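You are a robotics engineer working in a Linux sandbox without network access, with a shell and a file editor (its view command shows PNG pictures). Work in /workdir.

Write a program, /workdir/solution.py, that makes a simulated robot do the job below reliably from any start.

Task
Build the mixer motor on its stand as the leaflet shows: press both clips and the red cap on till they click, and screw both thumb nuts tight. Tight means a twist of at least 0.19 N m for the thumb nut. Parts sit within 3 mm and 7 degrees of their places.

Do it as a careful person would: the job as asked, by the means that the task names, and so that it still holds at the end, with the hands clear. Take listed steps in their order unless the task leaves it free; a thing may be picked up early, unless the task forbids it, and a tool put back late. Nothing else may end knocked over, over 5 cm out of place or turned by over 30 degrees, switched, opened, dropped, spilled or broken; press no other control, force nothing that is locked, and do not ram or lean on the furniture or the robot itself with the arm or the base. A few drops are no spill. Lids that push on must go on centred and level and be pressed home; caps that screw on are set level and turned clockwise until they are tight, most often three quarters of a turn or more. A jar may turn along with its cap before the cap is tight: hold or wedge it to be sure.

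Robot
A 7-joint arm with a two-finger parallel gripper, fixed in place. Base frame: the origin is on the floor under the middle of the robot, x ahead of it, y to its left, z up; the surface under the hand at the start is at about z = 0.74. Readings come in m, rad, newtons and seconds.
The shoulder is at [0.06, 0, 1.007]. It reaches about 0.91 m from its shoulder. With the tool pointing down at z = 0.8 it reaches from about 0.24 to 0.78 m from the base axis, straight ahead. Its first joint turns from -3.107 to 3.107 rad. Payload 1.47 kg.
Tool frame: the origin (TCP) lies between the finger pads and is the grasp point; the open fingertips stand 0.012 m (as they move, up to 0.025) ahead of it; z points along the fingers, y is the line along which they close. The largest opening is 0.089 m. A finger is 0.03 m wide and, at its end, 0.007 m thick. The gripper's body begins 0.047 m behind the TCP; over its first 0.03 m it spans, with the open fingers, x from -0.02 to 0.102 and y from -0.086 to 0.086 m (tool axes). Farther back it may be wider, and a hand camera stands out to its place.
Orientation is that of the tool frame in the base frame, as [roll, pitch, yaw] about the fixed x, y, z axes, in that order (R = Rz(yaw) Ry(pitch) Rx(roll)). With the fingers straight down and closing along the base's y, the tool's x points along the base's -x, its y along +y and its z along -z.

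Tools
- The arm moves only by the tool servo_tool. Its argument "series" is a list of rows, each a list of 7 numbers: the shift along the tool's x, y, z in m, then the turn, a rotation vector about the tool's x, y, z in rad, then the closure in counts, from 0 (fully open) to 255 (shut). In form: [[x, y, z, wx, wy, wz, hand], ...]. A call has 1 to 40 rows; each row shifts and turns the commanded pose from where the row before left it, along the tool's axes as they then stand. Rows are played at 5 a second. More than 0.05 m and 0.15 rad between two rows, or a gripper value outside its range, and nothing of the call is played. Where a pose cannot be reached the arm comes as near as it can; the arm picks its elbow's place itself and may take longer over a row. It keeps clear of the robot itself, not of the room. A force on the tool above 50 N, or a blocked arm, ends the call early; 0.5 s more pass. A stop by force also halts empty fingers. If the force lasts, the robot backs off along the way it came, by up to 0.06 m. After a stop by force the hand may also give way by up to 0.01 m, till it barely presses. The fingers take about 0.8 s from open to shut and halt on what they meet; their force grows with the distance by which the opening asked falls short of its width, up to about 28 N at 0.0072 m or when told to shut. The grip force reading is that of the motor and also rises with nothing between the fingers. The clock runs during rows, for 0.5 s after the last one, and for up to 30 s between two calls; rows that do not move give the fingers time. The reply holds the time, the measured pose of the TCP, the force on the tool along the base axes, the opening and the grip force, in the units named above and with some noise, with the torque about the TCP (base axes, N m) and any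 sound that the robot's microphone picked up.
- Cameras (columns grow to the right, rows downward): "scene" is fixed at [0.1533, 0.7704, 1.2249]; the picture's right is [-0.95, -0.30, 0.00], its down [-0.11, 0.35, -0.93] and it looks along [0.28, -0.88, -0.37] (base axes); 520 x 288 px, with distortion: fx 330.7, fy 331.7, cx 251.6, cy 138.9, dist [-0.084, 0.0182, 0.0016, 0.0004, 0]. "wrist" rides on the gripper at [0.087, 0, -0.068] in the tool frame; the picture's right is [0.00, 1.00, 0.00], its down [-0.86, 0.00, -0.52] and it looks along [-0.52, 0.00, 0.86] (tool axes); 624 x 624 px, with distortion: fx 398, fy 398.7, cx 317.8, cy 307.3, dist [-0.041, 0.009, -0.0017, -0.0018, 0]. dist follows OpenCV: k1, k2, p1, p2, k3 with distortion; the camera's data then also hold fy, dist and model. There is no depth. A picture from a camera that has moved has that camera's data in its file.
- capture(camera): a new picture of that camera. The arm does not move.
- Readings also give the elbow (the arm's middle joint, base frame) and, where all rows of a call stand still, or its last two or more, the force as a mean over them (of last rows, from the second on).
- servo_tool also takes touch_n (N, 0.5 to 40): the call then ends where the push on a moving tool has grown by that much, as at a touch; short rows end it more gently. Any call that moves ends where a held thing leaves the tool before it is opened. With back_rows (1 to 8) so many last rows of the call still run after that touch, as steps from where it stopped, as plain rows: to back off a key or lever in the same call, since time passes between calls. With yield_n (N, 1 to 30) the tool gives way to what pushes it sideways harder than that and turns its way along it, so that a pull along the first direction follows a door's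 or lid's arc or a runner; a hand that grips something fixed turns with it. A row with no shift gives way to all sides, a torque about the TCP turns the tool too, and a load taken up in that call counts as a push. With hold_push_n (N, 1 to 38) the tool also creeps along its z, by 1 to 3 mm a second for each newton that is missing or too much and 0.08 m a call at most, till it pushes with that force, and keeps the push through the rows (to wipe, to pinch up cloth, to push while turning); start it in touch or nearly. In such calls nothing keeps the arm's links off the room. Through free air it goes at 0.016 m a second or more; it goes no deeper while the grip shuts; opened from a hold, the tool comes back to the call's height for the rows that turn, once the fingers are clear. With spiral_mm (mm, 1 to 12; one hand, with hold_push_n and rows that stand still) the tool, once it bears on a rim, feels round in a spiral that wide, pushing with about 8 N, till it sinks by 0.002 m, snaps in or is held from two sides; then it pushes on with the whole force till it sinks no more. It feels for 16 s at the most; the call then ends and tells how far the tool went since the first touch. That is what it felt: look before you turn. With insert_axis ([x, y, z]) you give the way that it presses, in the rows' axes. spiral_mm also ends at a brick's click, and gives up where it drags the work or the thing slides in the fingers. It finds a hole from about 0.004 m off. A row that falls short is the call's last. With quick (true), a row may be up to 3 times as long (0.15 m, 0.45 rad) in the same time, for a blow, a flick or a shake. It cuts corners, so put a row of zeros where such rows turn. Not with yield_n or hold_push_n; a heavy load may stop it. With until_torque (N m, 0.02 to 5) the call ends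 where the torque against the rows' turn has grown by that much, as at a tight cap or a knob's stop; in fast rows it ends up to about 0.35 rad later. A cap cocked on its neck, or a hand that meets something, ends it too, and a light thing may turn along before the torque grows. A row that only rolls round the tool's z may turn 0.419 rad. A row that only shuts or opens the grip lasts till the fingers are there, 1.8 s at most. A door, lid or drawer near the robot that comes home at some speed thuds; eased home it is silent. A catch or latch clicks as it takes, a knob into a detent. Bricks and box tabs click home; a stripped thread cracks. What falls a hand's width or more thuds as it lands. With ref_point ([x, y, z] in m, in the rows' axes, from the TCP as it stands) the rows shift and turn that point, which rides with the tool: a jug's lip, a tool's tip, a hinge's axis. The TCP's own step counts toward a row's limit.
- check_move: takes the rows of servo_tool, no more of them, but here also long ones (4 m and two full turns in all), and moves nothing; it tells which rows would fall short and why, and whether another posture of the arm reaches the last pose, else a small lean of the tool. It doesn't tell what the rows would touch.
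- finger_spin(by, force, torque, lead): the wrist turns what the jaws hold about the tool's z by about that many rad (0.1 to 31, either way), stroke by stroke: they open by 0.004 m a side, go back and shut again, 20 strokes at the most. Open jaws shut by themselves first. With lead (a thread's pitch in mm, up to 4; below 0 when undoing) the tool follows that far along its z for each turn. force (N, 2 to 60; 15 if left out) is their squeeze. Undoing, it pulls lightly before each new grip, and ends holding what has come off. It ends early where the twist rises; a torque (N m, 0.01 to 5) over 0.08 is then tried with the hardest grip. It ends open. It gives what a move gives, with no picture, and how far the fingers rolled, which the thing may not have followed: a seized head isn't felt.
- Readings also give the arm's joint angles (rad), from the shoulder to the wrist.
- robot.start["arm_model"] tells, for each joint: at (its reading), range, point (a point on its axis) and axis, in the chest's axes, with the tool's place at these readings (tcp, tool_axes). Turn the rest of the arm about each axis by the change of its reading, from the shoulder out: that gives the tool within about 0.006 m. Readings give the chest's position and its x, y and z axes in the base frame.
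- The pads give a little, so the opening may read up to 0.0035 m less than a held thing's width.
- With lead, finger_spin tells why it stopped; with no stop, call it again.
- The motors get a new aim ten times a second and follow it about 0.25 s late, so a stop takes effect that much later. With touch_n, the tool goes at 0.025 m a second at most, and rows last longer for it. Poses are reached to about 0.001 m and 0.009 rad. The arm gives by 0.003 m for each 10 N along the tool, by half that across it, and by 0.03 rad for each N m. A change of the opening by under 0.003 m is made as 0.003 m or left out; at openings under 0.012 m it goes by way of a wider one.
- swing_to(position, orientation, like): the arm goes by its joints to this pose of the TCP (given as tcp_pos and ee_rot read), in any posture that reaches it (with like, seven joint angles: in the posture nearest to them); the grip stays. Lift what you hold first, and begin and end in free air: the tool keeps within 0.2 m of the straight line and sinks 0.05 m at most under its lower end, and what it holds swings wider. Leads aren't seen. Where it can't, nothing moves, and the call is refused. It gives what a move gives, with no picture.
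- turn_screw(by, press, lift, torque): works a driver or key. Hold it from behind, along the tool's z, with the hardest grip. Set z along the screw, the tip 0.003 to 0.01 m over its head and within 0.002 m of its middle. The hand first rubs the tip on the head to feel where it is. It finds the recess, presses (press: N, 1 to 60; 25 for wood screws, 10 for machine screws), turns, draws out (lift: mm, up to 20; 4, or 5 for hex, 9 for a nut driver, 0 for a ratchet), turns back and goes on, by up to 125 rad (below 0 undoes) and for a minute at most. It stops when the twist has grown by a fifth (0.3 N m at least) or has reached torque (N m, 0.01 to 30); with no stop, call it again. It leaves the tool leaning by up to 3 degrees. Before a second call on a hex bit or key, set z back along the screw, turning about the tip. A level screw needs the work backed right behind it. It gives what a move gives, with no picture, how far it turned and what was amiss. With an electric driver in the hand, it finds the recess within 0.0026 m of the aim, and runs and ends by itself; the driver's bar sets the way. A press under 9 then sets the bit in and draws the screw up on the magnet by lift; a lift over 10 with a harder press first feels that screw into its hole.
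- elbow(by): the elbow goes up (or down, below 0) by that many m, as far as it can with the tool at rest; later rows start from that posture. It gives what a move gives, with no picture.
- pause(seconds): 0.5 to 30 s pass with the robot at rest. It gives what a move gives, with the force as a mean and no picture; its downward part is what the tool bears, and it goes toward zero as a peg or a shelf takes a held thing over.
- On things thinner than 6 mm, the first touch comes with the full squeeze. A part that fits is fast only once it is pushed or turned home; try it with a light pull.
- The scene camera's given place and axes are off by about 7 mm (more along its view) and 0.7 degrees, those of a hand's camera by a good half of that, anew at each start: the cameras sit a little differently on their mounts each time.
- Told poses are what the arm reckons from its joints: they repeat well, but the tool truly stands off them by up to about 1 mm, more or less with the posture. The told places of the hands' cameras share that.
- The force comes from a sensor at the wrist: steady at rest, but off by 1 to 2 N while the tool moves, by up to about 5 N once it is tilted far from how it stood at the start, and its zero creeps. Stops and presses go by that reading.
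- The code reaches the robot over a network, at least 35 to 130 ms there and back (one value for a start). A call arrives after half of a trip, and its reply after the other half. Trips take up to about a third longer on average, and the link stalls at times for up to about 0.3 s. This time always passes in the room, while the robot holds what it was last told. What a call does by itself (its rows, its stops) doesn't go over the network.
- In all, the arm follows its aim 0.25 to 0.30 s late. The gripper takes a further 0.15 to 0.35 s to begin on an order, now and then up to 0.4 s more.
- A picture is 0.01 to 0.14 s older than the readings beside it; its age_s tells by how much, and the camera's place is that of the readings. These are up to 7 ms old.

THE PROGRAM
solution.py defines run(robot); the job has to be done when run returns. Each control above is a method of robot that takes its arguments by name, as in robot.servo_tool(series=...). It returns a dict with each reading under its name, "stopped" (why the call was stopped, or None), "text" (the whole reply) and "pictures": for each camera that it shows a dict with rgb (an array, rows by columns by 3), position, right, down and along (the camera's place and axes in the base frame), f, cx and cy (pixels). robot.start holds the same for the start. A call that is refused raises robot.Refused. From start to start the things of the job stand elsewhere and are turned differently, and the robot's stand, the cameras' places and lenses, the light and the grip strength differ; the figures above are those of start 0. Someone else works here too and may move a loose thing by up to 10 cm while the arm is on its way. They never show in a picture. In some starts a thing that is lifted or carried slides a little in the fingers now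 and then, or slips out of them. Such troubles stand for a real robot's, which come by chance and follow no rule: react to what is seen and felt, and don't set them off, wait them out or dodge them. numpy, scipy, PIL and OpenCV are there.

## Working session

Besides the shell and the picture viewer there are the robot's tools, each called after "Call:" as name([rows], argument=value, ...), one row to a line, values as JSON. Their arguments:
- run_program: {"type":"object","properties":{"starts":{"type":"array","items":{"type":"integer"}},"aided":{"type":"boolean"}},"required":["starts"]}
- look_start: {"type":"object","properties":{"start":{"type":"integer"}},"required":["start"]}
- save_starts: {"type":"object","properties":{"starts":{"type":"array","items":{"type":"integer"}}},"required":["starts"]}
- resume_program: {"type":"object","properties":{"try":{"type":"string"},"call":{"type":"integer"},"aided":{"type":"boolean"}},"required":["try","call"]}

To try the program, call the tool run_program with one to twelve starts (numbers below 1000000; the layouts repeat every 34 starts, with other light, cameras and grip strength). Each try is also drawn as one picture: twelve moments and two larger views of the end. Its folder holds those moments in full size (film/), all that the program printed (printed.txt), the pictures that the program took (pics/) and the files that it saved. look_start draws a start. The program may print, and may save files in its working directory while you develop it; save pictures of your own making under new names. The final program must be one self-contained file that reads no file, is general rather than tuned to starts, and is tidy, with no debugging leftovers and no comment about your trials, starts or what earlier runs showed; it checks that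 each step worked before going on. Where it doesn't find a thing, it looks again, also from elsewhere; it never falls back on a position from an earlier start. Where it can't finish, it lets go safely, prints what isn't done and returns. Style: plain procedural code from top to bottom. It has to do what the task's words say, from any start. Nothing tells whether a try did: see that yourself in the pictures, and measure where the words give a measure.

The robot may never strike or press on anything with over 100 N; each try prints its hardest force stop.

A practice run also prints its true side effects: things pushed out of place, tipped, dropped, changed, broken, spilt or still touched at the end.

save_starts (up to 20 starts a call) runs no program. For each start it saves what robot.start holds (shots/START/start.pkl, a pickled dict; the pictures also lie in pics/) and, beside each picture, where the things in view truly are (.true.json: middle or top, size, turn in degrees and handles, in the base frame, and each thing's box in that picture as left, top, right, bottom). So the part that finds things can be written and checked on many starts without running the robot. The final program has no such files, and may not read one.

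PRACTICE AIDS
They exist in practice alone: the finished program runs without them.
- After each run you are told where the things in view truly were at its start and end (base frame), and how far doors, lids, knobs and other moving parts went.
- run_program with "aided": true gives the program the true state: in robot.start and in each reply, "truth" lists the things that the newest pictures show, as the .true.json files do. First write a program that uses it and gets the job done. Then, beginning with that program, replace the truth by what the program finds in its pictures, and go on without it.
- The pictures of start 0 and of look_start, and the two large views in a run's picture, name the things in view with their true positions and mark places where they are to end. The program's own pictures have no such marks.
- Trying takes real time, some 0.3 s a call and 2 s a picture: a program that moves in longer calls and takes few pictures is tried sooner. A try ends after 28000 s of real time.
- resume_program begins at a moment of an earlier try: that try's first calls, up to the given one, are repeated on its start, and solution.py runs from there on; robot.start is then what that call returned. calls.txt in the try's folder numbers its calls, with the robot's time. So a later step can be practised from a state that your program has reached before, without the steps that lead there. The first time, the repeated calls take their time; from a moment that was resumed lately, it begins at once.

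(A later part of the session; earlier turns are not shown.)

```bash
cd /workdir && cat src/60_plan.py
```

```text
# ---------------------------------------------------------------- planning how to take a part and set it down

LEANS = (0, 10, -10, 20, -20, 25, -25, 30, -30, 35, -35, 40, -40, 45, 50, 55, 60)
# Where the middle of a grip may lie on the pad, counted from the middle of the fingertip.
PAD_PLACES = np.array([(x, 0, -depth) for x in np.arange(-15, 15.1, 1.5)
                       for depth in (-11, -9, -7, -5.5, *np.arange(-4, 7, 0.7), 8, 10, 13, 16)], np.float32)
OFF_AXIS = (PAD_PLACES[:, 0] != 0) | (PAD_PLACES[:, 2] < -4.5)
FACE_PLACES = np.array(list(itertools.product(np.linspace(-1, 1, 7), np.linspace(-1, 1, 15))))
SIDEWAYS = np.arange(-22, 23, 2.0)
TIP_ROOM = 0.6
EASY, HARD = 19, 30
BOUNCE_COST = 0.38
MARGIN_COSTS = np.array([2.5, 1.5, 1.5])


def squared(kind, T):
    """The same pose, with a round part spun so that its y axis is level."""
    tilt = between(Z, T[:3, 2])
    if not kind.round:
        return T
    if 2 < tilt < 178:
        return frame(T[:3, 3], rot(Z, heading(T[:3, 2])) @ rot(Y, tilt))
    R = rot(Y, 180 * (tilt > 90))
    return frame(T[:3, 3], turn_onto(R[:, 2], T[:3, 2]) @ R)


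def site(job, part, T, fall=0.0, ground=None, steady=True):
    """A place where a part lies or is to lie. fall is how far above it the part may be let go."""
    bare = ground or obstacles(job, [part])
    return Record(pose=squared(part.kind, T), fall=fall, steady=steady, seat=None, rooms={}, postures={}, picks=None,
                  bare=bare, full=obstacles(job, extra=[(part.kind.model.solids, T)], over=bare))


def lean_of(R):  #dev
    return between(R[:3, 2], -Z)  #dev


def hand_room(where, T, width, gap, offsets):
    """For the tool at T plus each offset: its height over all that is below it, and the same with three wider margins."""
    level = unit(np.cross(T[:3, 1], Z))
    shifts = (SIDEWAYS[:, None, None] * level).astype(np.float32)

    def near(points):
        P = apply(T, points).astype(np.float32)
        return P[height_over(where.full(35), P[:, None]) < 30]

    def least(P, ground):
        heights = height_over(ground, P + shifts) if len(P) else np.full(len(shifts), 30.0)
        return np.interp(offsets @ level, SIDEWAYS, heights) + offsets[..., 2]

    shut, opened, rest = map(near, (hand_points(round(width))[0], *hand_points(round(width + 2 * gap))))
    room = np.min([least(shut, where.bare(1)) - TIP_ROOM, least(opened, where.full(1)) - TIP_ROOM,
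                   least(rest, where.full(3)) - 3], 0)
    ample = [least(opened[::2], where.bare(2)), least(opened[::2], where.bare(4)), least(rest[::2], where.bare(8)) - 8]
    return room, np.array(ample)


def room_at(where, R, centre, width, gap):
    """The TCP and the hand's room for each place on the pad that a grip's middle may take."""
    key = (R * 200).round().astype(int).tobytes(), centre.round().astype(int).tobytes(), width, gap
    if key not in where.rooms:
        T, offsets = frame(centre - tip_ahead(width) * R[:, 2], R), -PAD_PLACES @ R.T
        where.rooms[key] = T[:3, 3] + offsets, *hand_room(where, T, width, gap, offsets)
    return where.rooms[key]


def posture_cost(job, where, T):
    """What speaks against the arm's posture at T: infinite unless it can work there and straight above."""
    key = (T[:3, :3] * 200).round().astype(int).tobytes(), (T[:3, 3] / 15).round().astype(int).tobytes()
    if key not in where.postures:
        joints = posture(job, T)
        good = (joints is not None and arm_room(job, where.full, joints) > 0
                and posture(job, shifted(T, 70 * Z), joints) is not None)
        where.postures[key] = 5 * abs(joints[2]) + 8 * max(0.3 - abs(joints[5]), 0) if good else np.inf
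    return where.postures[key]


def rough_grips(kind, T):
    """Grips right across a small part at T in any direction; they serve to fetch it out of a corner."""
    up, skin, found = T[2, :3], kind.skin - kind.middle, []
    for angle in range(0, 180, 15) if kind.radius < 20 else ():
        axes = turn_onto(Z, up) @ rot(Z, angle)
        low, high = (skin @ axes).min(0), (skin @ axes).max(0)
        width, beside, height = (high - low).round(1).tolist()
        centre = kind.middle + axes @ (low + high) / 2 + (height / 2 - 2.5) * up
        found.append(grip(centre, axes[:, 0], width, (beside / 7, 0), 8 + width / 10, up, True))
    return found


def pinches(kind, T, failed=()):
    """The ways to set the hand to a part at T with the line of closing level: the plainest first, such that failed last."""
    found = []
    for grip_ in kind.grips + rough_grips(kind, T):
        lines = [grip_.across, -grip_.across] if grip_.across is not None else [rot(Z, a) @ X for a in range(0, 360, 15)]
        for line in lines:
            y = T[:3, :3] @ line
            if abs(y[2]) < 0.2:
                z = unit(y * y[2] - Z)
                sag = 0.25 * np.linalg.norm(T[:2, :3] @ (grip_.centre - kind.middle)) * (kind is ARMATURE)
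                found += [Record(grip=grip_, line=line, R=np.c_[np.cross(y, z), y, z] @ rot(Y, lean), costs=None,
                                 cost=grip_.cost + (lean / 22) ** 2 + 8 * abs(y[2]) + sag) for lean in LEANS]
    for pinch, pick in itertools.product(found, failed):
        pinch.cost += 7 * (angle_of(pick[:3, :3].T @ pinch.R) < 12)
    return sorted(found, key=lambda pinch: pinch.cost)


def pinch_costs(job, kind, start, pinch):
    """For each place on the pad, what speaks against taking the part so: infinite where it can't be done."""
    if pinch.costs is None:
        grip_, T = pinch.grip, start.pose
        to_tool, centre = pinch.R.T @ T[:3, :3], apply(T, grip_.centre)
        costs, pinch.gaps = np.full(len(PAD_PLACES), np.inf), np.zeros(len(PAD_PLACES))
        for gap, extra in [(6, 0), (3, 1.5)] + [(11, 1)] * int(grip_.width == 59 and tilt_of(kind, T) > 45):
            pinch.origins, pinch.room, ample = room_at(start, pinch.R, centre, grip_.width, gap)
            now = np.where(pinch.room > 0, extra + MARGIN_COSTS @ (ample < 0), np.inf)
            pinch.gaps[now < costs] = gap
            costs = np.minimum(costs, now)
        places = PAD_PLACES[costs < np.inf]
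        spans = np.array([np.cross(grip_.up, pinch.line), grip_.up]) * np.array(grip_.reach)[:, None]
        face = FACE_PLACES @ spans @ to_tool.T + places[:, None]
        inward = np.minimum(14.5 - np.abs(face[..., 0]), -1.5 - face[..., 2])
        bite = inward.min(1) if grip_.rough else inward.max(1)
        held_at = np.sum(face * (inward > 0)[..., None], 1) / np.maximum(np.sum(inward > 0, 1), 1)[:, None]
        lever = np.linalg.norm(np.cross(held_at - places - (kind.middle - grip_.centre) @ to_tool.T, to_tool[:, 2]), axis=1)
        skin = (kind.skin - grip_.centre) @ to_tool.T
        skin = skin[np.abs(skin[:, 1]) > grip_.width / 2 + 1.2]
        good = bite > 1.4
        if len(skin):
            skin = skin[::len(skin) // 300 + 1] + (places[good] + tip_ahead(grip_.width) * Z)[:, None]
            good[good] = distance_to(fingers(grip_.width), skin).min(1) > 1.5
        costs[costs < np.inf] += np.where(good, 12 / np.clip(bite, 1, 12) + 0.04 * np.abs(places[:, 0]) + 0.01 * lever, np.inf)
        if costs.min() < np.inf:
            costs += posture_cost(job, start, frame(pinch.origins[costs.argmin()], pinch.R))
        pinch.costs = costs
    return pinch.costs


def alike_poses(kind, T):
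    """All poses in which a part counts as being at T."""
    spins = [frame(R=rot(Z, a)) for a in range(0, 360, 15)] if kind.round else [np.eye(4)]
    return [T @ S @ spin for S in kind.same for spin in spins]


def best_move(job, kind, start, goal, limit=HARD):
    """The best way to take a part at one site and set it down at another, or None."""
    start.picks = start.picks or pinches(kind, start.pose)
    ends, best = np.array(alike_poses(kind, goal.pose)), None
    screwed, level = kind is NUT and goal.seat is not None, ends[:, 2, :3] @ start.pose[2, :3] > 0.7
    fall_cost = 5 / (goal.fall + 2) + BOUNCE_COST * (kind is BEARING)
    for pinch in start.picks:
        if pinch.cost + 1 > limit:
            break
        if pinch.grip.rough and goal.seat:
            continue
        turn = angle_of(job.aim[:3, :3].T @ pinch.R) / 150
        turned = ends[:, :3, :3] @ start.pose[:3, :3].T @ pinch.R
        leans = np.degrees(np.arccos(np.clip(-turned[:, 2, 2], -1, 1)))
        plain = pinch.cost + turn + (leans / 22) ** 2 + (3 - np.einsum("nij,ij->n", turned, pinch.R)) / 6
        for i in np.argsort(plain):
            awkward = leans[i] > (1 if screwed else 66) or abs(turned[i, 2, 1]) > 0.3 or pinch.grip.rough and not level[i]
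            if awkward or plain[i] + 1 > limit:
                continue
            if plain[i] + pinch_costs(job, kind, start, pinch).min() > limit:
                break
            origins, room, ample = room_at(goal, turned[i], apply(ends[i], pinch.grip.centre), pinch.grip.width, 3)
            lift = np.maximum(-room, 0)
            costs = plain[i] + pinch.costs + lift * fall_cost + MARGIN_COSTS @ (ample + lift < 0)
            costs[(lift > goal.fall) | screwed & OFF_AXIS] = np.inf
            j = costs.argmin()
            if costs[j] < limit:
                costs[j] += posture_cost(job, goal, frame(origins[j] + lift[j] * Z, turned[i]))
            if costs[j] < limit:
                limit = costs[j]
                best = Record(cost=costs[j], taking=pinch.cost + pinch.costs[j], start=start, goal=goal, end=ends[i],
                              grip=pinch.grip, gap=pinch.gaps[j], pick=frame(pinch.origins[j], pinch.R),
                              lift=lift[j], place=frame(origins[j] + lift[j] * Z, turned[i]))
    return best


def free_spots(job, part, ground, count=4):
    """Level places with room round them, within easy reach and away from the stand and the bench's edges."""
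    x, y = np.meshgrid(np.arange(MAT_LOW[0] + 50, MAT_HIGH[0] - 50, 8), np.arange(MAT_LOW[1] + 45, 120, 8))
    i, j = (x - MAP_LOW[0]).astype(int), (y - MAP_LOW[1]).astype(int)
    level, reach, ground = job.floor[i, j], int(part.kind.radius + 8), obstacles(job, extra=job.keep_clear, over=ground)
    flat = (ground(reach)[i, j] < level + 0.5) & (-widened(-job.floor, reach)[i, j] > level - 0.5) & (level < 13)
    shoulder = shoulder_place(job)
    worth = np.minimum(np.minimum(y - MAT_LOW[1], MAT_HIGH[0] - np.abs(x)), 160) / 20 - 3 * (np.hypot(x, y) < 140)
    worth -= np.abs(np.hypot(x - shoulder[0], y - shoulder[1]) - 500) / 100 + 0.5 * (level > 1) + 1.5 * (x * part.pose[0, 3] < 0)
    for margin, height in ((reach + 15, 10), (reach + 35, 10), (80, 20), (120, 40), (170, 60)):
        worth += ground(margin)[i, j] < height
    spots = []
    for place in np.dstack([x, y, level])[flat][np.argsort(-worth[flat])]:
        if len(spots) < count and all(np.linalg.norm(place - other) > 70 for other in spots):
            spots.append(place)
    return spots


def tilt_of(kind, T):
    """How far a part at T is from standing as it does in the motor."""
    return min(between((T @ S)[:3, 2], Z) for S in kind.same)


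def rest_sites(job, part, T, spots, ground, upright_only=False):
    """Places to set a part down on the way, those that leave it nearest to upright first.

    A part that sits askew on the motor may also be set down as it is, to settle by itself.
    """
    kind = part.kind
    rests = [(turn_onto(up, Z), steady) for ups, steady in ((kind.rests, True), (kind.poised, False)) for up in ups]
    rests.sort(key=lambda rest: round(tilt_of(kind, frame(R=rest[0]))))
    for R, steady in rests[kind is ARMATURE:1 if upright_only else None]:
        if tilt_of(kind, frame(R=R)) < tilt_of(kind, T) + (30 if steady else -60):
            yaws = (0,) if kind.round and abs(R[2, 2]) > 0.99 else (0, 90, 180, 270, 45, 135, 225, 315)
            for spot in spots:
                poses = []
                for yaw in yaws:
                    pose = laid(job, kind, rot(Z, heading(shoulder_way(job, spot)) + yaw) @ R, spot)
                    if all(difference(kind, pose, other)[1] > 5 for other in poses):
                        poses.append(pose)
                        yield site(job, part, pose, 5.0, ground, steady)
    if on_motor(kind, T):
        yield from (site(job, part, laid(job, kind, T[:3, :3], spot), 5.0, ground, False) for spot in spots)


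def seat_site(job, part, seat, ground):
    goal = site(job, part, seat.pose, seat.fall, ground)
    goal.seat = seat
    return goal


def leads_on(job, part, rest, goal, spots):
    """Tells whether a part can be brought from a resting place to the goal, or at least be stood up."""
    return best_move(job, part.kind, rest, goal, EASY) or tilt_of(part.kind, rest.pose) > 5 and any(
        best_move(job, part.kind, rest, later) for later in rest_sites(job, part, rest.pose, spots, rest.bare, True))


def next_move(job, part, seat, ground=None):
    """Straight to the seat if that is easy; else, or with no seat, to a resting place from which the way is open."""
    kind, ground = part.kind, ground or obstacles(job, [part])
    start = site(job, part, part.pose, ground=ground)
    start.picks = pinches(kind, start.pose, part.failed)
    goal = seat and seat_site(job, part, seat, ground)
    best = goal and best_move(job, kind, start, goal)
    if best and best.cost < EASY:
        return best
    spots, fallback = free_spots(job, part, ground), None
    for rest in rest_sites(job, part, part.pose, spots, ground):
        if best and best.cost < EASY or all(p.costs is not None and p.costs.min() == np.inf for p in start.picks):
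            break
        if best and not best.goal.seat and tilt_of(kind, rest.pose) > tilt_of(kind, best.end) + 5:
            break
        move = best_move(job, kind, start, rest, best.cost - 1 if best else HARD)
        if move and (not goal or not rest.steady or leads_on(job, part, rest, goal, spots[:2])):
            best = move
        elif move and not fallback and tilt_of(kind, rest.pose) < tilt_of(kind, part.pose) - 30:
            fallback = move
    return best or fallback


def loose_parts(job, near=np.zeros(3)):
    """The parts that lie at known places and are still to be fitted, the nearest first."""
    parts = [part for part in job.parts if not part.fitted and part.pose is not None]
    return sorted(parts, key=lambda part: np.linalg.norm((middle_of(part.kind, part.pose) - near)[:2]))


def move_ahead(job, part):
    """A move out of the way for a part that the growing motor would make hard to take, or None."""
    last = max(i for i, seat in enumerate(SEATS) if seat.kind is part.kind)
    done = [p for p in job.parts if p is part or all(seat.kind is not p.kind for seat in SEATS[last + 1:])]
    ground = obstacles(job, done, [(seat.kind.model.solids, seat.pose) for seat in SEATS[:last]])
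    later = next_move(job, part, SEATS[last], ground)
    if later and later.taking < 5:
        return None
    now = next_move(job, part, None)
    if now and (not later or now.taking < later.taking - 2):
        return now


def in_the_way(job, part, seat):
    """The loose parts that hinder the move which an empty bench would allow. Keeps the room for that move clear."""
    move = next_move(job, part, seat, obstacles(job, loose_parts(job)))
    if not move:
        return []
    opening = round(move.grip.width + 12)
    job.keep_clear = [(fingers(opening) + linkage(opening) + BODY, T) for T in (move.pick, move.place)]
    hand = np.vstack([apply(T, np.vstack(hand_points(opening))) for T in (move.pick, move.place)])
    return [other for other in loose_parts(job) if other is not part and other.moves < 3 and np.any(
        (np.linalg.norm((hand - middle_of(other.kind, other.pose))[:, :2], axis=1) < min(other.kind.radius, 45) + 6)
        & (hand[:, 2] < apply(other.pose, other.kind.skin)[:, 2].max() + 6))]


def choose_move(job, seat):
    """The next part to be moved, and how: one for the seat, or else one that is in the way of such."""
    wanted = sorted((part for part in loose_parts(job) if part.kind is seat.kind), key=lambda part: part.doubts // 2)
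    wanted = [part for part in wanted if difference(part.kind, part.pose, seat.pose)[0] < 16] or wanted
    for part in wanted:
        move = next_move(job, part, seat)
        if move:
            return part, move
    for part in wanted:
        for other in in_the_way(job, part, seat):
            move = next_move(job, other, None)
            if move:
                other.moves += 1
                return other, move
    job.patience -= 3
    lose(job, wanted[0], f"no way was found to take the {seat.kind.name}")
```

```bash
cd /workdir && cat src/70_handle.py
```

```text
# ---------------------------------------------------------------- taking a part

def focused(job, views, kind, T, without):
    return [aimed(job, view, middle_of(kind, T), 1.3 * kind.radius + 8, without) for view in views]


def on_motor(kind, T):
    middle = middle_of(kind, T)
    return np.linalg.norm(middle[:2]) < 48 and middle[2] > 17


def refit(job, part, views):
    """The score and the pose of a loose part near the pose in which it was last seen."""
    kind, T = part.kind, part.pose
    shown = focused(job, views, kind, T, [part])
    if on_motor(kind, T):
        return fit(kind.model, T, shown, (2, 2, 2, 8, 8, 8), pivot=kind.middle)[::-1]
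    score, T = settled(job, kind, sweep(kind.model, [T], shown, 4, 0.5, 1.5)[0][1], shown)
    afloat, sight = height_over(job.floor, apply(T, kind.skin)) - 0.6, middle_of(kind, T) - views[-1].pose[:3, 3]
    return score, shifted(T, sight / -sight[2] * afloat) if 0 < afloat < 3 else T


def weigh_brush(job, part, views):
    """A brush is only a little longer than high: adds up what the views tell of the way it lies."""
    other = part.pose @ BRUSH_ON_END
    for view in focused(job, views, BRUSH, part.pose, [part]):
        so, otherwise = (fit(BRUSH.model, T, [view], (1, 1, 1, 0, 0, 3), (4, 3, 2, 2), pivot=BRUSH.middle)[1]
                         for T in (part.pose, other))
        part.sure += so - otherwise
    say(job, "weigh", part.sure)  #dev
    if part.sure < 0:
        part.pose, part.sure = other, -part.sure


def face_views(job, part):
    """A picture of one of the faces of a cap that stands on its rim."""
    if part.kind is not CAP or abs(part.pose[2, 2]) > 0.5:
        return []
    middle = middle_of(CAP, part.pose)
    facing = heading(part.pose[:3, 2]) - heading(shoulder_way(job, middle))
    return look_at(job, middle, 170, facing + np.array([0, 180, 30, 210, -30, 150]), (-10, 0))


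def weigh_cap(job, part, views):
    """The cap's closed face is the evenly shaded one: turns its pose over if the views show it the other way round.

    The hand's shadow may lie across it in one view, so it takes more than one view to call a face open.
    """
    grid = np.array(list(itertools.product(np.arange(-16, 16.1, 0.8), repeat=2)))
    disc, faces = grid[np.linalg.norm(grid, axis=1) < 16], []
    for view in focused(job, views, CAP, part.pose, [part]):
        sight = unit(apply(inverse(part.pose), view.pose[:3, 3]) - CAP.middle)
        P = apply(part.pose, np.c_[disc, np.full(len(disc), CAP.top * (sight[2] > 0))])
        rgb, free = sample(view.rgb.astype(np.float32), project(view, P)), unblocked(view, P)
        if abs(sight[2]) > 0.35 and free.mean() > 0.6:
            shade, plane = np.log(rgb[free].sum(1) + 10), np.c_[disc[free], np.ones(free.sum())]
            faces.append((np.percentile(np.abs(shade - plane @ np.linalg.lstsq(plane, shade, rcond=None)[0]), 75), sight[2] > 0))
    say(job, "faces", np.array(faces, float).ravel())  #dev
    if faces:
        unevenness, should_be_closed = min(faces)
        closed = unevenness < 0.1
        if closed != should_be_closed and (closed or len(views) > 1):
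            part.pose = part.pose @ CAP_TURNED_OVER


def carried(kind, old, new):
    """The least motion that takes a part from the one pose to the other."""
    if kind.round:
        new = min((new @ S for S in kind.same), key=lambda T: between(old[:3, 2], T[:3, 2]))
        return frame(new[:3, 3], turn_onto(old[:3, 2], new[:3, 2]) @ old[:3, :3]) @ inverse(old)
    return min((new @ S @ inverse(old) for S in kind.same), key=angle_of)


def side_views(job, hover):
    """A picture from beside and behind a pose, with the hand turned the same way."""
    return look_from(job, (hover @ frame(offset) for offset in
                           [(-45, 30, -45), (-45, -30, -45), (0, 45, -50), (0, -45, -50), (0, 45, -90), (0, -45, -90)]))


def lose(job, part, why):
    """Forgets where a part is, so that it is looked for there first."""
    job.lost_at.append(middle_of(part.kind, part.pose))
    part.pose, part.doubts = None, part.doubts + 1
    give_up(why)


def approach(job, part, move):
    """Brings the open hand over a part and looks closely. Gives the pose for the grip, or None if the part lies otherwise."""
    kind, start = part.kind, move.start.pose
    set_fingers(job, move.grip.width + 2 * move.gap)
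    tips = apply(move.pick, hand_points(round(move.grip.width))[0])[:, 2].min()
    hover = shifted(move.pick, np.clip(apply(start, kind.skin)[:, 2].max() + 14 - tips, 25, 70) * Z)
    views = face_views(job, part) + side_views(job, hover)
    for last in (False, True):
        if last:
            part.failed.append(move.pick)
            travel(job, *(carried(kind, start, part.pose) @ T for T in (hover, move.pick)))
            part.failed.pop()
            views.append(look(job))
        if views:
            score, T = refit(job, part, views)
            say(job, "refit", score, np.array(difference(kind, start, T)), middle_of(kind, T), tilt_of(kind, T), job.robot.miss(kind, T))  #dev
            least = LIKELY - 0.04 * min(part.doubts + 2 * (kind in (BRUSH, CHOKE)), 3)
            if score < least or last and refit(job, part, views[-1:])[0] < 0.25:
                lose(job, part, f"the {kind.name} is no longer where it was")
            part.pose = T
            if last and kind is BRUSH:
                weigh_brush(job, part, views)
            if last and kind is CAP:
                weigh_cap(job, part, views)
            distance, angle = difference(kind, start, part.pose)
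            if distance > 7 or angle > 9:
                return None
    pick = carried(kind, start, part.pose) @ move.pick
    as_planned = distance < 2.5 and angle < 4
    if as_planned or hand_room(site(job, part, part.pose), pick, move.grip.width, move.gap, np.zeros(3))[0] > -1.5:
        return pick


def lower(job, goal, force=3.0, **options):
    """Sinks to a pose, but stops at a touch. Gives how far above the pose the tool ends."""
    glide(job, goal, touch_n=force, **options)
    return job.tool[2, 3] - goal[2, 3]


def depth_of(kind, where, T):
    """How far a part at T has to rise to be clear of all that stands round it."""
    return max(-height_over(where.bare(5), apply(T, kind.skin)), 0)


def take(job, part, move, pick):
    """Grips a part and lifts it."""
    kind, width = part.kind, move.grip.width
    above = shifted(pick, (job.aim[2, 3] - pick[2, 3]) * Z)
    part.failed.append(pick)
    move_to(job, above)
    if lower(job, pick) > 2.5 and lower(job, pick) > 2.5:
        say(job, "blocked", job.tool[:3, 3] - pick[:3, 3], np.array(job.reply["contact_force"]))  #dev
        move_to(job, above)
        lose(job, part, f"something is in the way of the fingers at the {kind.name}")
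    set_fingers(job, 0)
    say(job, "grip", job.opening, width, job.reply["grasp_force"], np.array(job.reply["contact_force"]), job.tool[:3, 3] - pick[:3, 3])  #dev
    if not (4 if move.grip.rough else width - 3) < job.opening < width + 1.5:
        set_fingers(job, max(width, job.opening) + 2 * move.gap)
        move_to(job, above)
        lose(job, part, f"the {kind.name} was not gripped as planned")
    job.held, job.width, job.taken_at, job.grip = part, job.opening, pick, move.grip
    job.in_hand = shifted(inverse(move.pick) @ move.start.pose, (inverse(job.tool) @ pick)[:3, 3] * (1, 0, 1))
    move_to(job, shifted(job.aim, max(40, on_motor(kind, part.pose) * depth_of(kind, move.start, part.pose) + 10) * Z), stride=14)


def check_hold(job, view, suspect):
    """Finds how the part sits in the fingers now: as it was taken, rolled on the pads, or slid and swung between them."""
    part, kind, axes = job.held, job.held.kind, view.tool[:3, :3]
    shown = focused(job, [view], kind, view.tool @ job.in_hand, [part])
    pivot = apply(inverse(job.in_hand), (0, 0, 18))

    def best_of(starts, slack):
        return max((fit(kind.model, S, shown, slack, (5, 4, 3, 2, 2, 2), axes, pivot) for S in starts), key=lambda pair: pair[1])

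    T, match = best_of([view.tool @ job.in_hand], (1.2, 0.3, 0.8, 0.3, 0.6, 0.5))
    still, rolled, slid = match, (0, 0), (0, 0)  #dev
    if not kind.round and not job.grip.reach[0]:
        starts = [T @ frame(job.grip.centre, rot(Z, angle)) @ frame(-job.grip.centre) for angle in np.arange(-15, 15.1, 1.0)]
        rolled = best_of([S for _, S in sweep(kind.model, starts, shown, 0, 1)[:2]], (0.7, 0.3, 0.5, 0.3, 0.6, 0.7))
        T, match = rolled if rolled[1] > match + 0.015 else (T, match)
    if suspect or match < 0.42:
        about, down = frame(apply(T, pivot), axes), unit(axes[:, 1] * axes[2, 1] - Z)
        starts = [shifted(about @ frame(R=rot(Y, angle)) @ inverse(about) @ T, 4 * down)
                  for angle in (0, -3, 3, -6, 6, -10, 10, -15, 15, -21, 21)]
        starts = [T] + [S for _, S in sweep(kind.model, starts, shown, 6, 0.5, 1.0, [down])[:3]]
        slid = best_of(starts, (1.5, 0.3, 1.5, 0.5, 4, 0.7))
        T, match = slid if slid[1] > match + 0.1 else (T, match)
    change = inverse(view.tool) @ T @ inverse(job.in_hand)  #dev
    say(job, "hold", float(still), float(max(rolled[1], slid[1])), apply(inverse(view.tool), middle_of(kind, T)) - middle_of(kind, job.in_hand), np.degrees(rotvec(change[:3, :3]))[1:], job.robot.miss(kind, T))  #dev
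    job.in_hand = inverse(view.tool) @ T
    if match < 0.22:
        give_up(f"the {kind.name} does not sit in the fingers as it should")


# ---------------------------------------------------------------- setting a part down or into the motor

SHORT = 3.4
MADE_FAST = (CLIP, CAP, NUT)


def host_error(job, seat, views):
    """How the thing that takes a part stands off the pose it was thought to have."""
    host = next((p for p in job.parts if p.fitted and p.kind is seat.host), None)
    if host:
        model, T, shown = host.kind.model, host.pose, focused(job, views, host.kind, host.pose, [host])
    else:
        model, T, shown = STAND, np.eye(4), [aimed(job, view, 70 * Z, 110, [STAND]) for view in views]
    near, far = (fit(model, S, shown, (1, 1, 0.7, 0, 0, 1 if seat.host is PLATE else 0), (4, 3, 2, 2))
                 for S in (T, sweep(model, [T], shown, 5, 0.5)[0][1]))
    found, match = far if far[1] > near[1] + 0.06 else near
    say(job, "hosts", float(near[1]), float(far[1]), far[0][:3, 3] - near[0][:3, 3])  #dev
    say(job, "host", match, found[:3, 3] - T[:3, 3], np.degrees(rotvec((found @ inverse(T))[:3, :3]))[2])  #dev
    return found @ inverse(T) if match > 0.25 else np.eye(4)


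def placing_pose(job, move):
    """The tool's pose that has the held part at the goal, and how far above that the hand has to stop."""
    kind = job.held.kind
    exact, options = carried(kind, job.aim @ job.in_hand, move.end) @ job.aim, []
    for turn in (0, 4, -4, 8, -8, 15, -15) if kind.round else (0,):
        T = move.end @ frame(R=rot(Z, turn)) @ inverse(move.end) @ exact
        options.append((T, max(-hand_room(move.goal, T, move.grip.width, 3, np.zeros(3))[0], 0), abs(turn) / 10))
    T, lift, _ = min(options, key=lambda option: option[1] + option[2])
    change = inverse(shifted(move.place, -move.lift * Z)) @ exact
    if lift > move.goal.fall + 2.5 and np.linalg.norm(change[:3, 3]) < 2.5 and angle_of(change) < 2.5:
        T, lift = exact, move.lift + 1
    if lift > move.goal.fall + 2.5 or all(posture(job, shifted(T, lift * Z), near) is None for near in (job.joints, None)):
        say(job, "lift", lift)  #dev
        give_up(f"there is no room for the hand to set the {kind.name} down")
    return T, lift


def feel_in(job, place):
    """Lets a part that bears on a rim feel for its way in. Gives how far above its place the tool ends."""
    note(job, job.robot.servo_tool(series=[[0.0] * 6 + [job.closure]] * 3, hold_push_n=6, spiral_mm=3,
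                                   insert_axis=(job.aim[:3, :3].T @ -Z).tolist()))
    say(job, "spiral", job.tool[:3, 3] - place[:3, 3], np.array(job.reply["contact_force"]))  #dev
    job.aim = job.tool
    return job.tool[2, 3] - place[2, 3]


def insert(job, place, seat, may_feel):
    """Lowers the held part till it rests, or the hand has to stop. Tells whether it got to its place."""
    bottom = place[2, 3] - 2
    short = lower(job, shifted(place, -2 * Z)) - 2
    say(job, "set", short, bool(job.reply["stopped"]), (job.tool[:3, 3] - place[:3, 3])[:2], (job.tool @ job.in_hand)[:3, 3])  #dev
    if not seat:
        return short < SHORT + 2
    if short > SHORT - 1 or seat.kind is NUT:
        lower(job, shifted(job.aim, (bottom - job.aim[2, 3]) * Z), 7, yield_n=1.5)
        job.aim, short = job.tool, job.tool[2, 3] - place[2, 3]
        say(job, "yield", short, bool(job.reply["stopped"]), (job.tool[:3, 3] - place[:3, 3])[:2], np.array(job.reply["contact_force"]))  #dev
    if short > SHORT and may_feel:
        short = feel_in(job, place)
        if seat.host is None and np.linalg.norm((job.tool[:3, 3] - place[:3, 3])[:2]) > 3:
            return False
        if short > SHORT:
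            short = lower(job, shifted(job.aim, (bottom - job.aim[2, 3]) * Z)) - 2
    return short < SHORT or job.clicked


def bring(job, move):
    """Carries the held part to the goal of a move and lowers it there. Gives the way back up."""
    kind, goal = job.held.kind, move.goal
    proud = THREAD if goal.seat and kind is NUT else 0
    entry = max(depth_of(kind, goal, move.end), move.lift) + 12
    hover = shifted(move.place, (entry - move.lift) * Z)
    views = side_views(job, hover) if goal.seat else []
    for attempt in range(3):
        travel(job, hover, move.place)
        if not move.grip.rough:
            views = views[:1] + [look(job)]
            check_hold(job, views[-1], attempt > 0)
        error = host_error(job, goal.seat, views) if goal.seat else np.eye(4)
        place, lift = placing_pose(job, move)
        lift = max(lift, proud)
        place = error @ shifted(place, lift * Z)
        hover = shifted(place, (entry - lift) * Z)
        move_to(job, hover)
        if insert(job, place, goal.seat, attempt > 0):
            return (entry - lift + 25) * Z
        move_to(job, shifted(job.aim, (hover[2, 3] - job.aim[2, 3]) * Z), stride=10)
        if not goal.seat:
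            job.lost_at.append(move.end[:3, 3])
            break
    give_up(f"the {kind.name} does not go to its place")


def press_home(job, most):
    """Pushes down in small steps till a click is heard or the push has grown to the given force."""
    start, rest = job.aim, job.reply["contact_force"][2]
    for depth in np.arange(2, 28, 0.8):
        if job.clicked or job.reply["contact_force"][2] - rest > most or not glide(job, shifted(start, -depth * Z)):
            break
    say(job, "press", job.clicked, depth, np.array(job.reply["contact_force"]), job.tool[:3, 3] - start[:3, 3])  #dev
    glide(job, start)
    return job.clicked


def over_motor(job, part, point, turns, opening):
    """Brings the hand, as upright as may be, 30 mm over the pose that has its fingertips at a point. Gives that pose, or None."""
    ground, points = obstacles(job, [part]), np.vstack(hand_points(round(opening)))
    turns = sorted(turns, key=lambda turn: angle_of(job.aim[:3, :3].T @ rot(Z, turn[0]) @ DOWN))
    for lean, (yaw, aside) in itertools.product((0,) if opening else (0, 50, 58), turns):
        R = rot(Z, yaw) @ rot(Y, lean) @ DOWN
        T = frame(point + aside - R @ (-12 * (lean > 0), 0, tip_ahead(opening)), R)
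        joints = posture(job, T)
        if joints is not None and arm_room(job, ground, joints) > 0 and height_over(ground(3), apply(T, points)) > -2:
            set_fingers(job, opening)
            if try_travel(job, shifted(T, 30 * Z), T):
                return T


def press_with_tips(job, part, force, drag):
    """Bears on a part with the shut fingers, draws it sideways by drag and pushes it down. Tells whether it clicked."""
    top = apply(part.pose, part.kind.top * Z)
    outward = np.sign(top[1]) * Y * 8 * (part.kind is CLIP)
    T = over_motor(job, part, top, [(0, 0), (180, 0), (90, outward), (270, outward)], 0)
    if T is None:
        return False
    touched = lower(job, shifted(T, -5 * Z)) < 12
    say(job, "tips", touched, lean_of(T), job.tool[:3, 3] - T[:3, 3], drag)  #dev
    if touched and drag.any():
        glide(job, shifted(job.aim, -Z), shifted(job.aim, drag - Z), stride=1)
    clicked = touched and press_home(job, force)
    move_to(job, shifted(job.aim, 45 * Z), stride=20)
    return clicked


def twists_to(job, torque):
    """Turns the nut on slowly with the hardest grip. Tells whether the twist rose to the given torque."""
    if job.joints[6] > 1.5:
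        glide(job, job.aim @ frame(R=rot(Z, -75)))
    set_fingers(job, 0)
    rows = [[0.0] * 5 + [0.045, job.closure]] * 25
    reached = job.opening > 20 and "torque" in str(note(job, job.robot.servo_tool(series=rows, until_torque=torque))["stopped"])
    say(job, "twist", torque, reached, job.opening, job.joints, job.reply["stopped"])  #dev
    job.aim = job.tool
    set_fingers(job, 38)
    return reached


def screw_down(job, seat):
    """Spins the nut between the fingers till it bears, then tightens it. Tells whether it is tight."""
    for _ in range(6):
        reply = note(job, job.robot.finger_spin(by=31, torque=0.15, lead=1.0))
        job.aim, job.closure = job.tool, counts_for(job.opening)
        say(job, "spin", reply.get("fingers rolled"), job.tool[:3, 3], reply["stopped"])  #dev
        if (reply["stopped"] or reply["fingers rolled"] < 12) and any(twists_to(job, torque) for torque in TWISTS):
            return True
        if job.tool[2, 3] - tip_ahead(job.opening) < seat.pose[2, 3] + 15 or "nothing" in str(reply["stopped"]):
            break
    return False


def tighten(job, part, seat):
    """Takes hold of a nut that is on its stud and screws it down. Tells whether it is tight."""
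    T = over_motor(job, part, np.r_[seat.pose[:2, 3], part.pose[2, 3] + 20.5], [(yaw, 0) for yaw in range(0, 360, 30)], 38)
    if T is None:
        return False
    tight = lower(job, T) < 2.5 and screw_down(job, seat)
    move_to(job, shifted(job.aim, 45 * Z), stride=20)
    return tight


def pose_over(kind, home, views, heights):
    """The pose, straight or askew, at or over a part's place in the motor that fits the views best, and how well."""
    tilts = [np.eye(3)] + [rot(rot(Z, a) @ X, 16) for a in range(0, 360, 45)]
    starts = [home @ frame(kind.middle + up * Z, R) @ frame(-kind.middle) for R in tilts for up in heights]
    return max((fit(kind.model, S, views, (1.5, 1.5, 2, 6, 6, 4), (4, 3, 2, 2, 2), pivot=kind.middle)
                for _, S in sweep(kind.model, starts, views, 4, 0.7)[:5]), key=lambda pair: pair[1])


def seen_in_seat(job, part, seat):
    """Looks at a part that was let go over its seat. Tells whether it sits there; if not, notes where it is."""
    kind, views = part.kind, [look(job)] + side_views(job, job.aim)
    error = np.eye(4) if kind is ARMATURE else host_error(job, seat, views)
    home = min(alike_poses(kind, seat.pose), key=lambda T: angle_of(inverse(T) @ part.pose))
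    shown = focused(job, views, kind, home, [part])
    match = fit(kind.model, error @ home, shown, (0.7, 0.7, 1, 1, 1, 1), (4, 3, 2, 2))[1]
    T, best = pose_over(kind, error @ home, shown, (0, 3, 6, 10))
    distance, angle = difference(kind, inverse(error) @ T, home)
    say(job, "inspect", match, best, (inverse(error) @ T)[:3, 3] - home[:3, 3], angle, "true", job.robot.miss(kind, home))  #dev
    seated = max(match, best) > 0.34 and (best < match + 0.14 or distance < 4 and angle < 6)
    part.pose = home if seated else T
    if not seated and best < 0.4:
        lose(job, part, f"the {kind.name} is not in its place")
    return seated


def make_sure(job, part, seat, fast):
    """Checks a part that was let go over its seat, and helps it home if it is nearly there."""
    kind = part.kind
    for helps_left in range(1 if kind is CLIP else 2, -1, -1):
        part.fitted = seen_in_seat(job, part, seat) and fast
        distance, angle = difference(kind, part.pose, seat.pose)
        if part.fitted or not helps_left or distance > 4 + THREAD or angle > (9 if kind is CLIP else 20):
            return
        if kind is NUT:
            fast = tighten(job, part, seat)
        else:
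            toward = unit(middle_of(kind, seat.pose) * (1, 1, 0) - middle_of(kind, part.pose) * (1, 1, 0))
            fast = press_with_tips(job, part, 12 if fast else 32, 4 * toward * (kind not in MADE_FAST)) or fast


def colour_share(seat, T, views):
    """How much of what the views would show of a part at T has its telling colour. In the plate, only its top counts."""
    kind, sunk, shown = seat.kind, seat.host is PLATE, [[False]]
    names = [name for name in kind.spot[0].split() if not (sunk and name in PLATE.colours)]
    skin = kind.skin[kind.skin[:, 2] > sunk * (kind.top - 0.5)]
    for view in views:
        eye = apply(inverse(T), view.pose[:3, 3])
        P = apply(T, skin[~hidden(kind.model.solids, skin + 0.7 * unit(eye - skin), eye)])
        at = np.rint(project(view, P[unblocked(view, P)])).astype(int)
        shown.append(coloured(view.colours[at[:, 1], at[:, 0]], names))
    return np.concatenate(shown).mean()


def fell_in(job, seat):
    """Looks whether a part that is nowhere on the bench has fallen onto its own seat, and if so goes on with it there."""
    kind = seat.kind
    part = next((p for p in job.parts if p.kind is kind and p.pose is None), None)
    shown = part and focused(job, views_round(job, middle_of(kind, seat.pose), 170), kind, seat.pose, [part])
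    if not shown:
        return False
    T, match = pose_over(kind, seat.pose, shown, (0, 3, 6, 10))
    say(job, "fell in?", kind.name, len(shown), float(match), float(colour_share(seat, T, shown)), difference(kind, T, seat.pose)[0])  #dev
    if match > (0.3 if kind is ARMATURE else 0.48) and colour_share(seat, T, shown) > (0.45 if seat.host is PLATE else 0.2):
        part.pose = T
        make_sure(job, part, seat, kind not in MADE_FAST)
    return part.pose is not None


def put(job, part, move):
    """Sets the held part down at the goal of a move; in its seat, also makes it fast and checks it."""
    kind, seat, job.clicked = part.kind, move.goal.seat, False
    up = bring(job, move)
    if hasattr(job.robot, "hook"): job.robot.hook(job, part, move)  #dev
    job.held, part.pose, part.failed = None, move.end, []
    fast = not seat or kind not in MADE_FAST or (screw_down(job, seat) if kind is NUT else press_home(job, 24))
    set_fingers(job, move.grip.width + 6)
    move_to(job, shifted(job.aim, up), stride=20)
    if seat:
        make_sure(job, part, seat, fast)
    elif move.grip.rough or not move.goal.steady:
        job.lost_at.append(move.end[:3, 3] * (1, 1, 0))
        part.pose = None
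```

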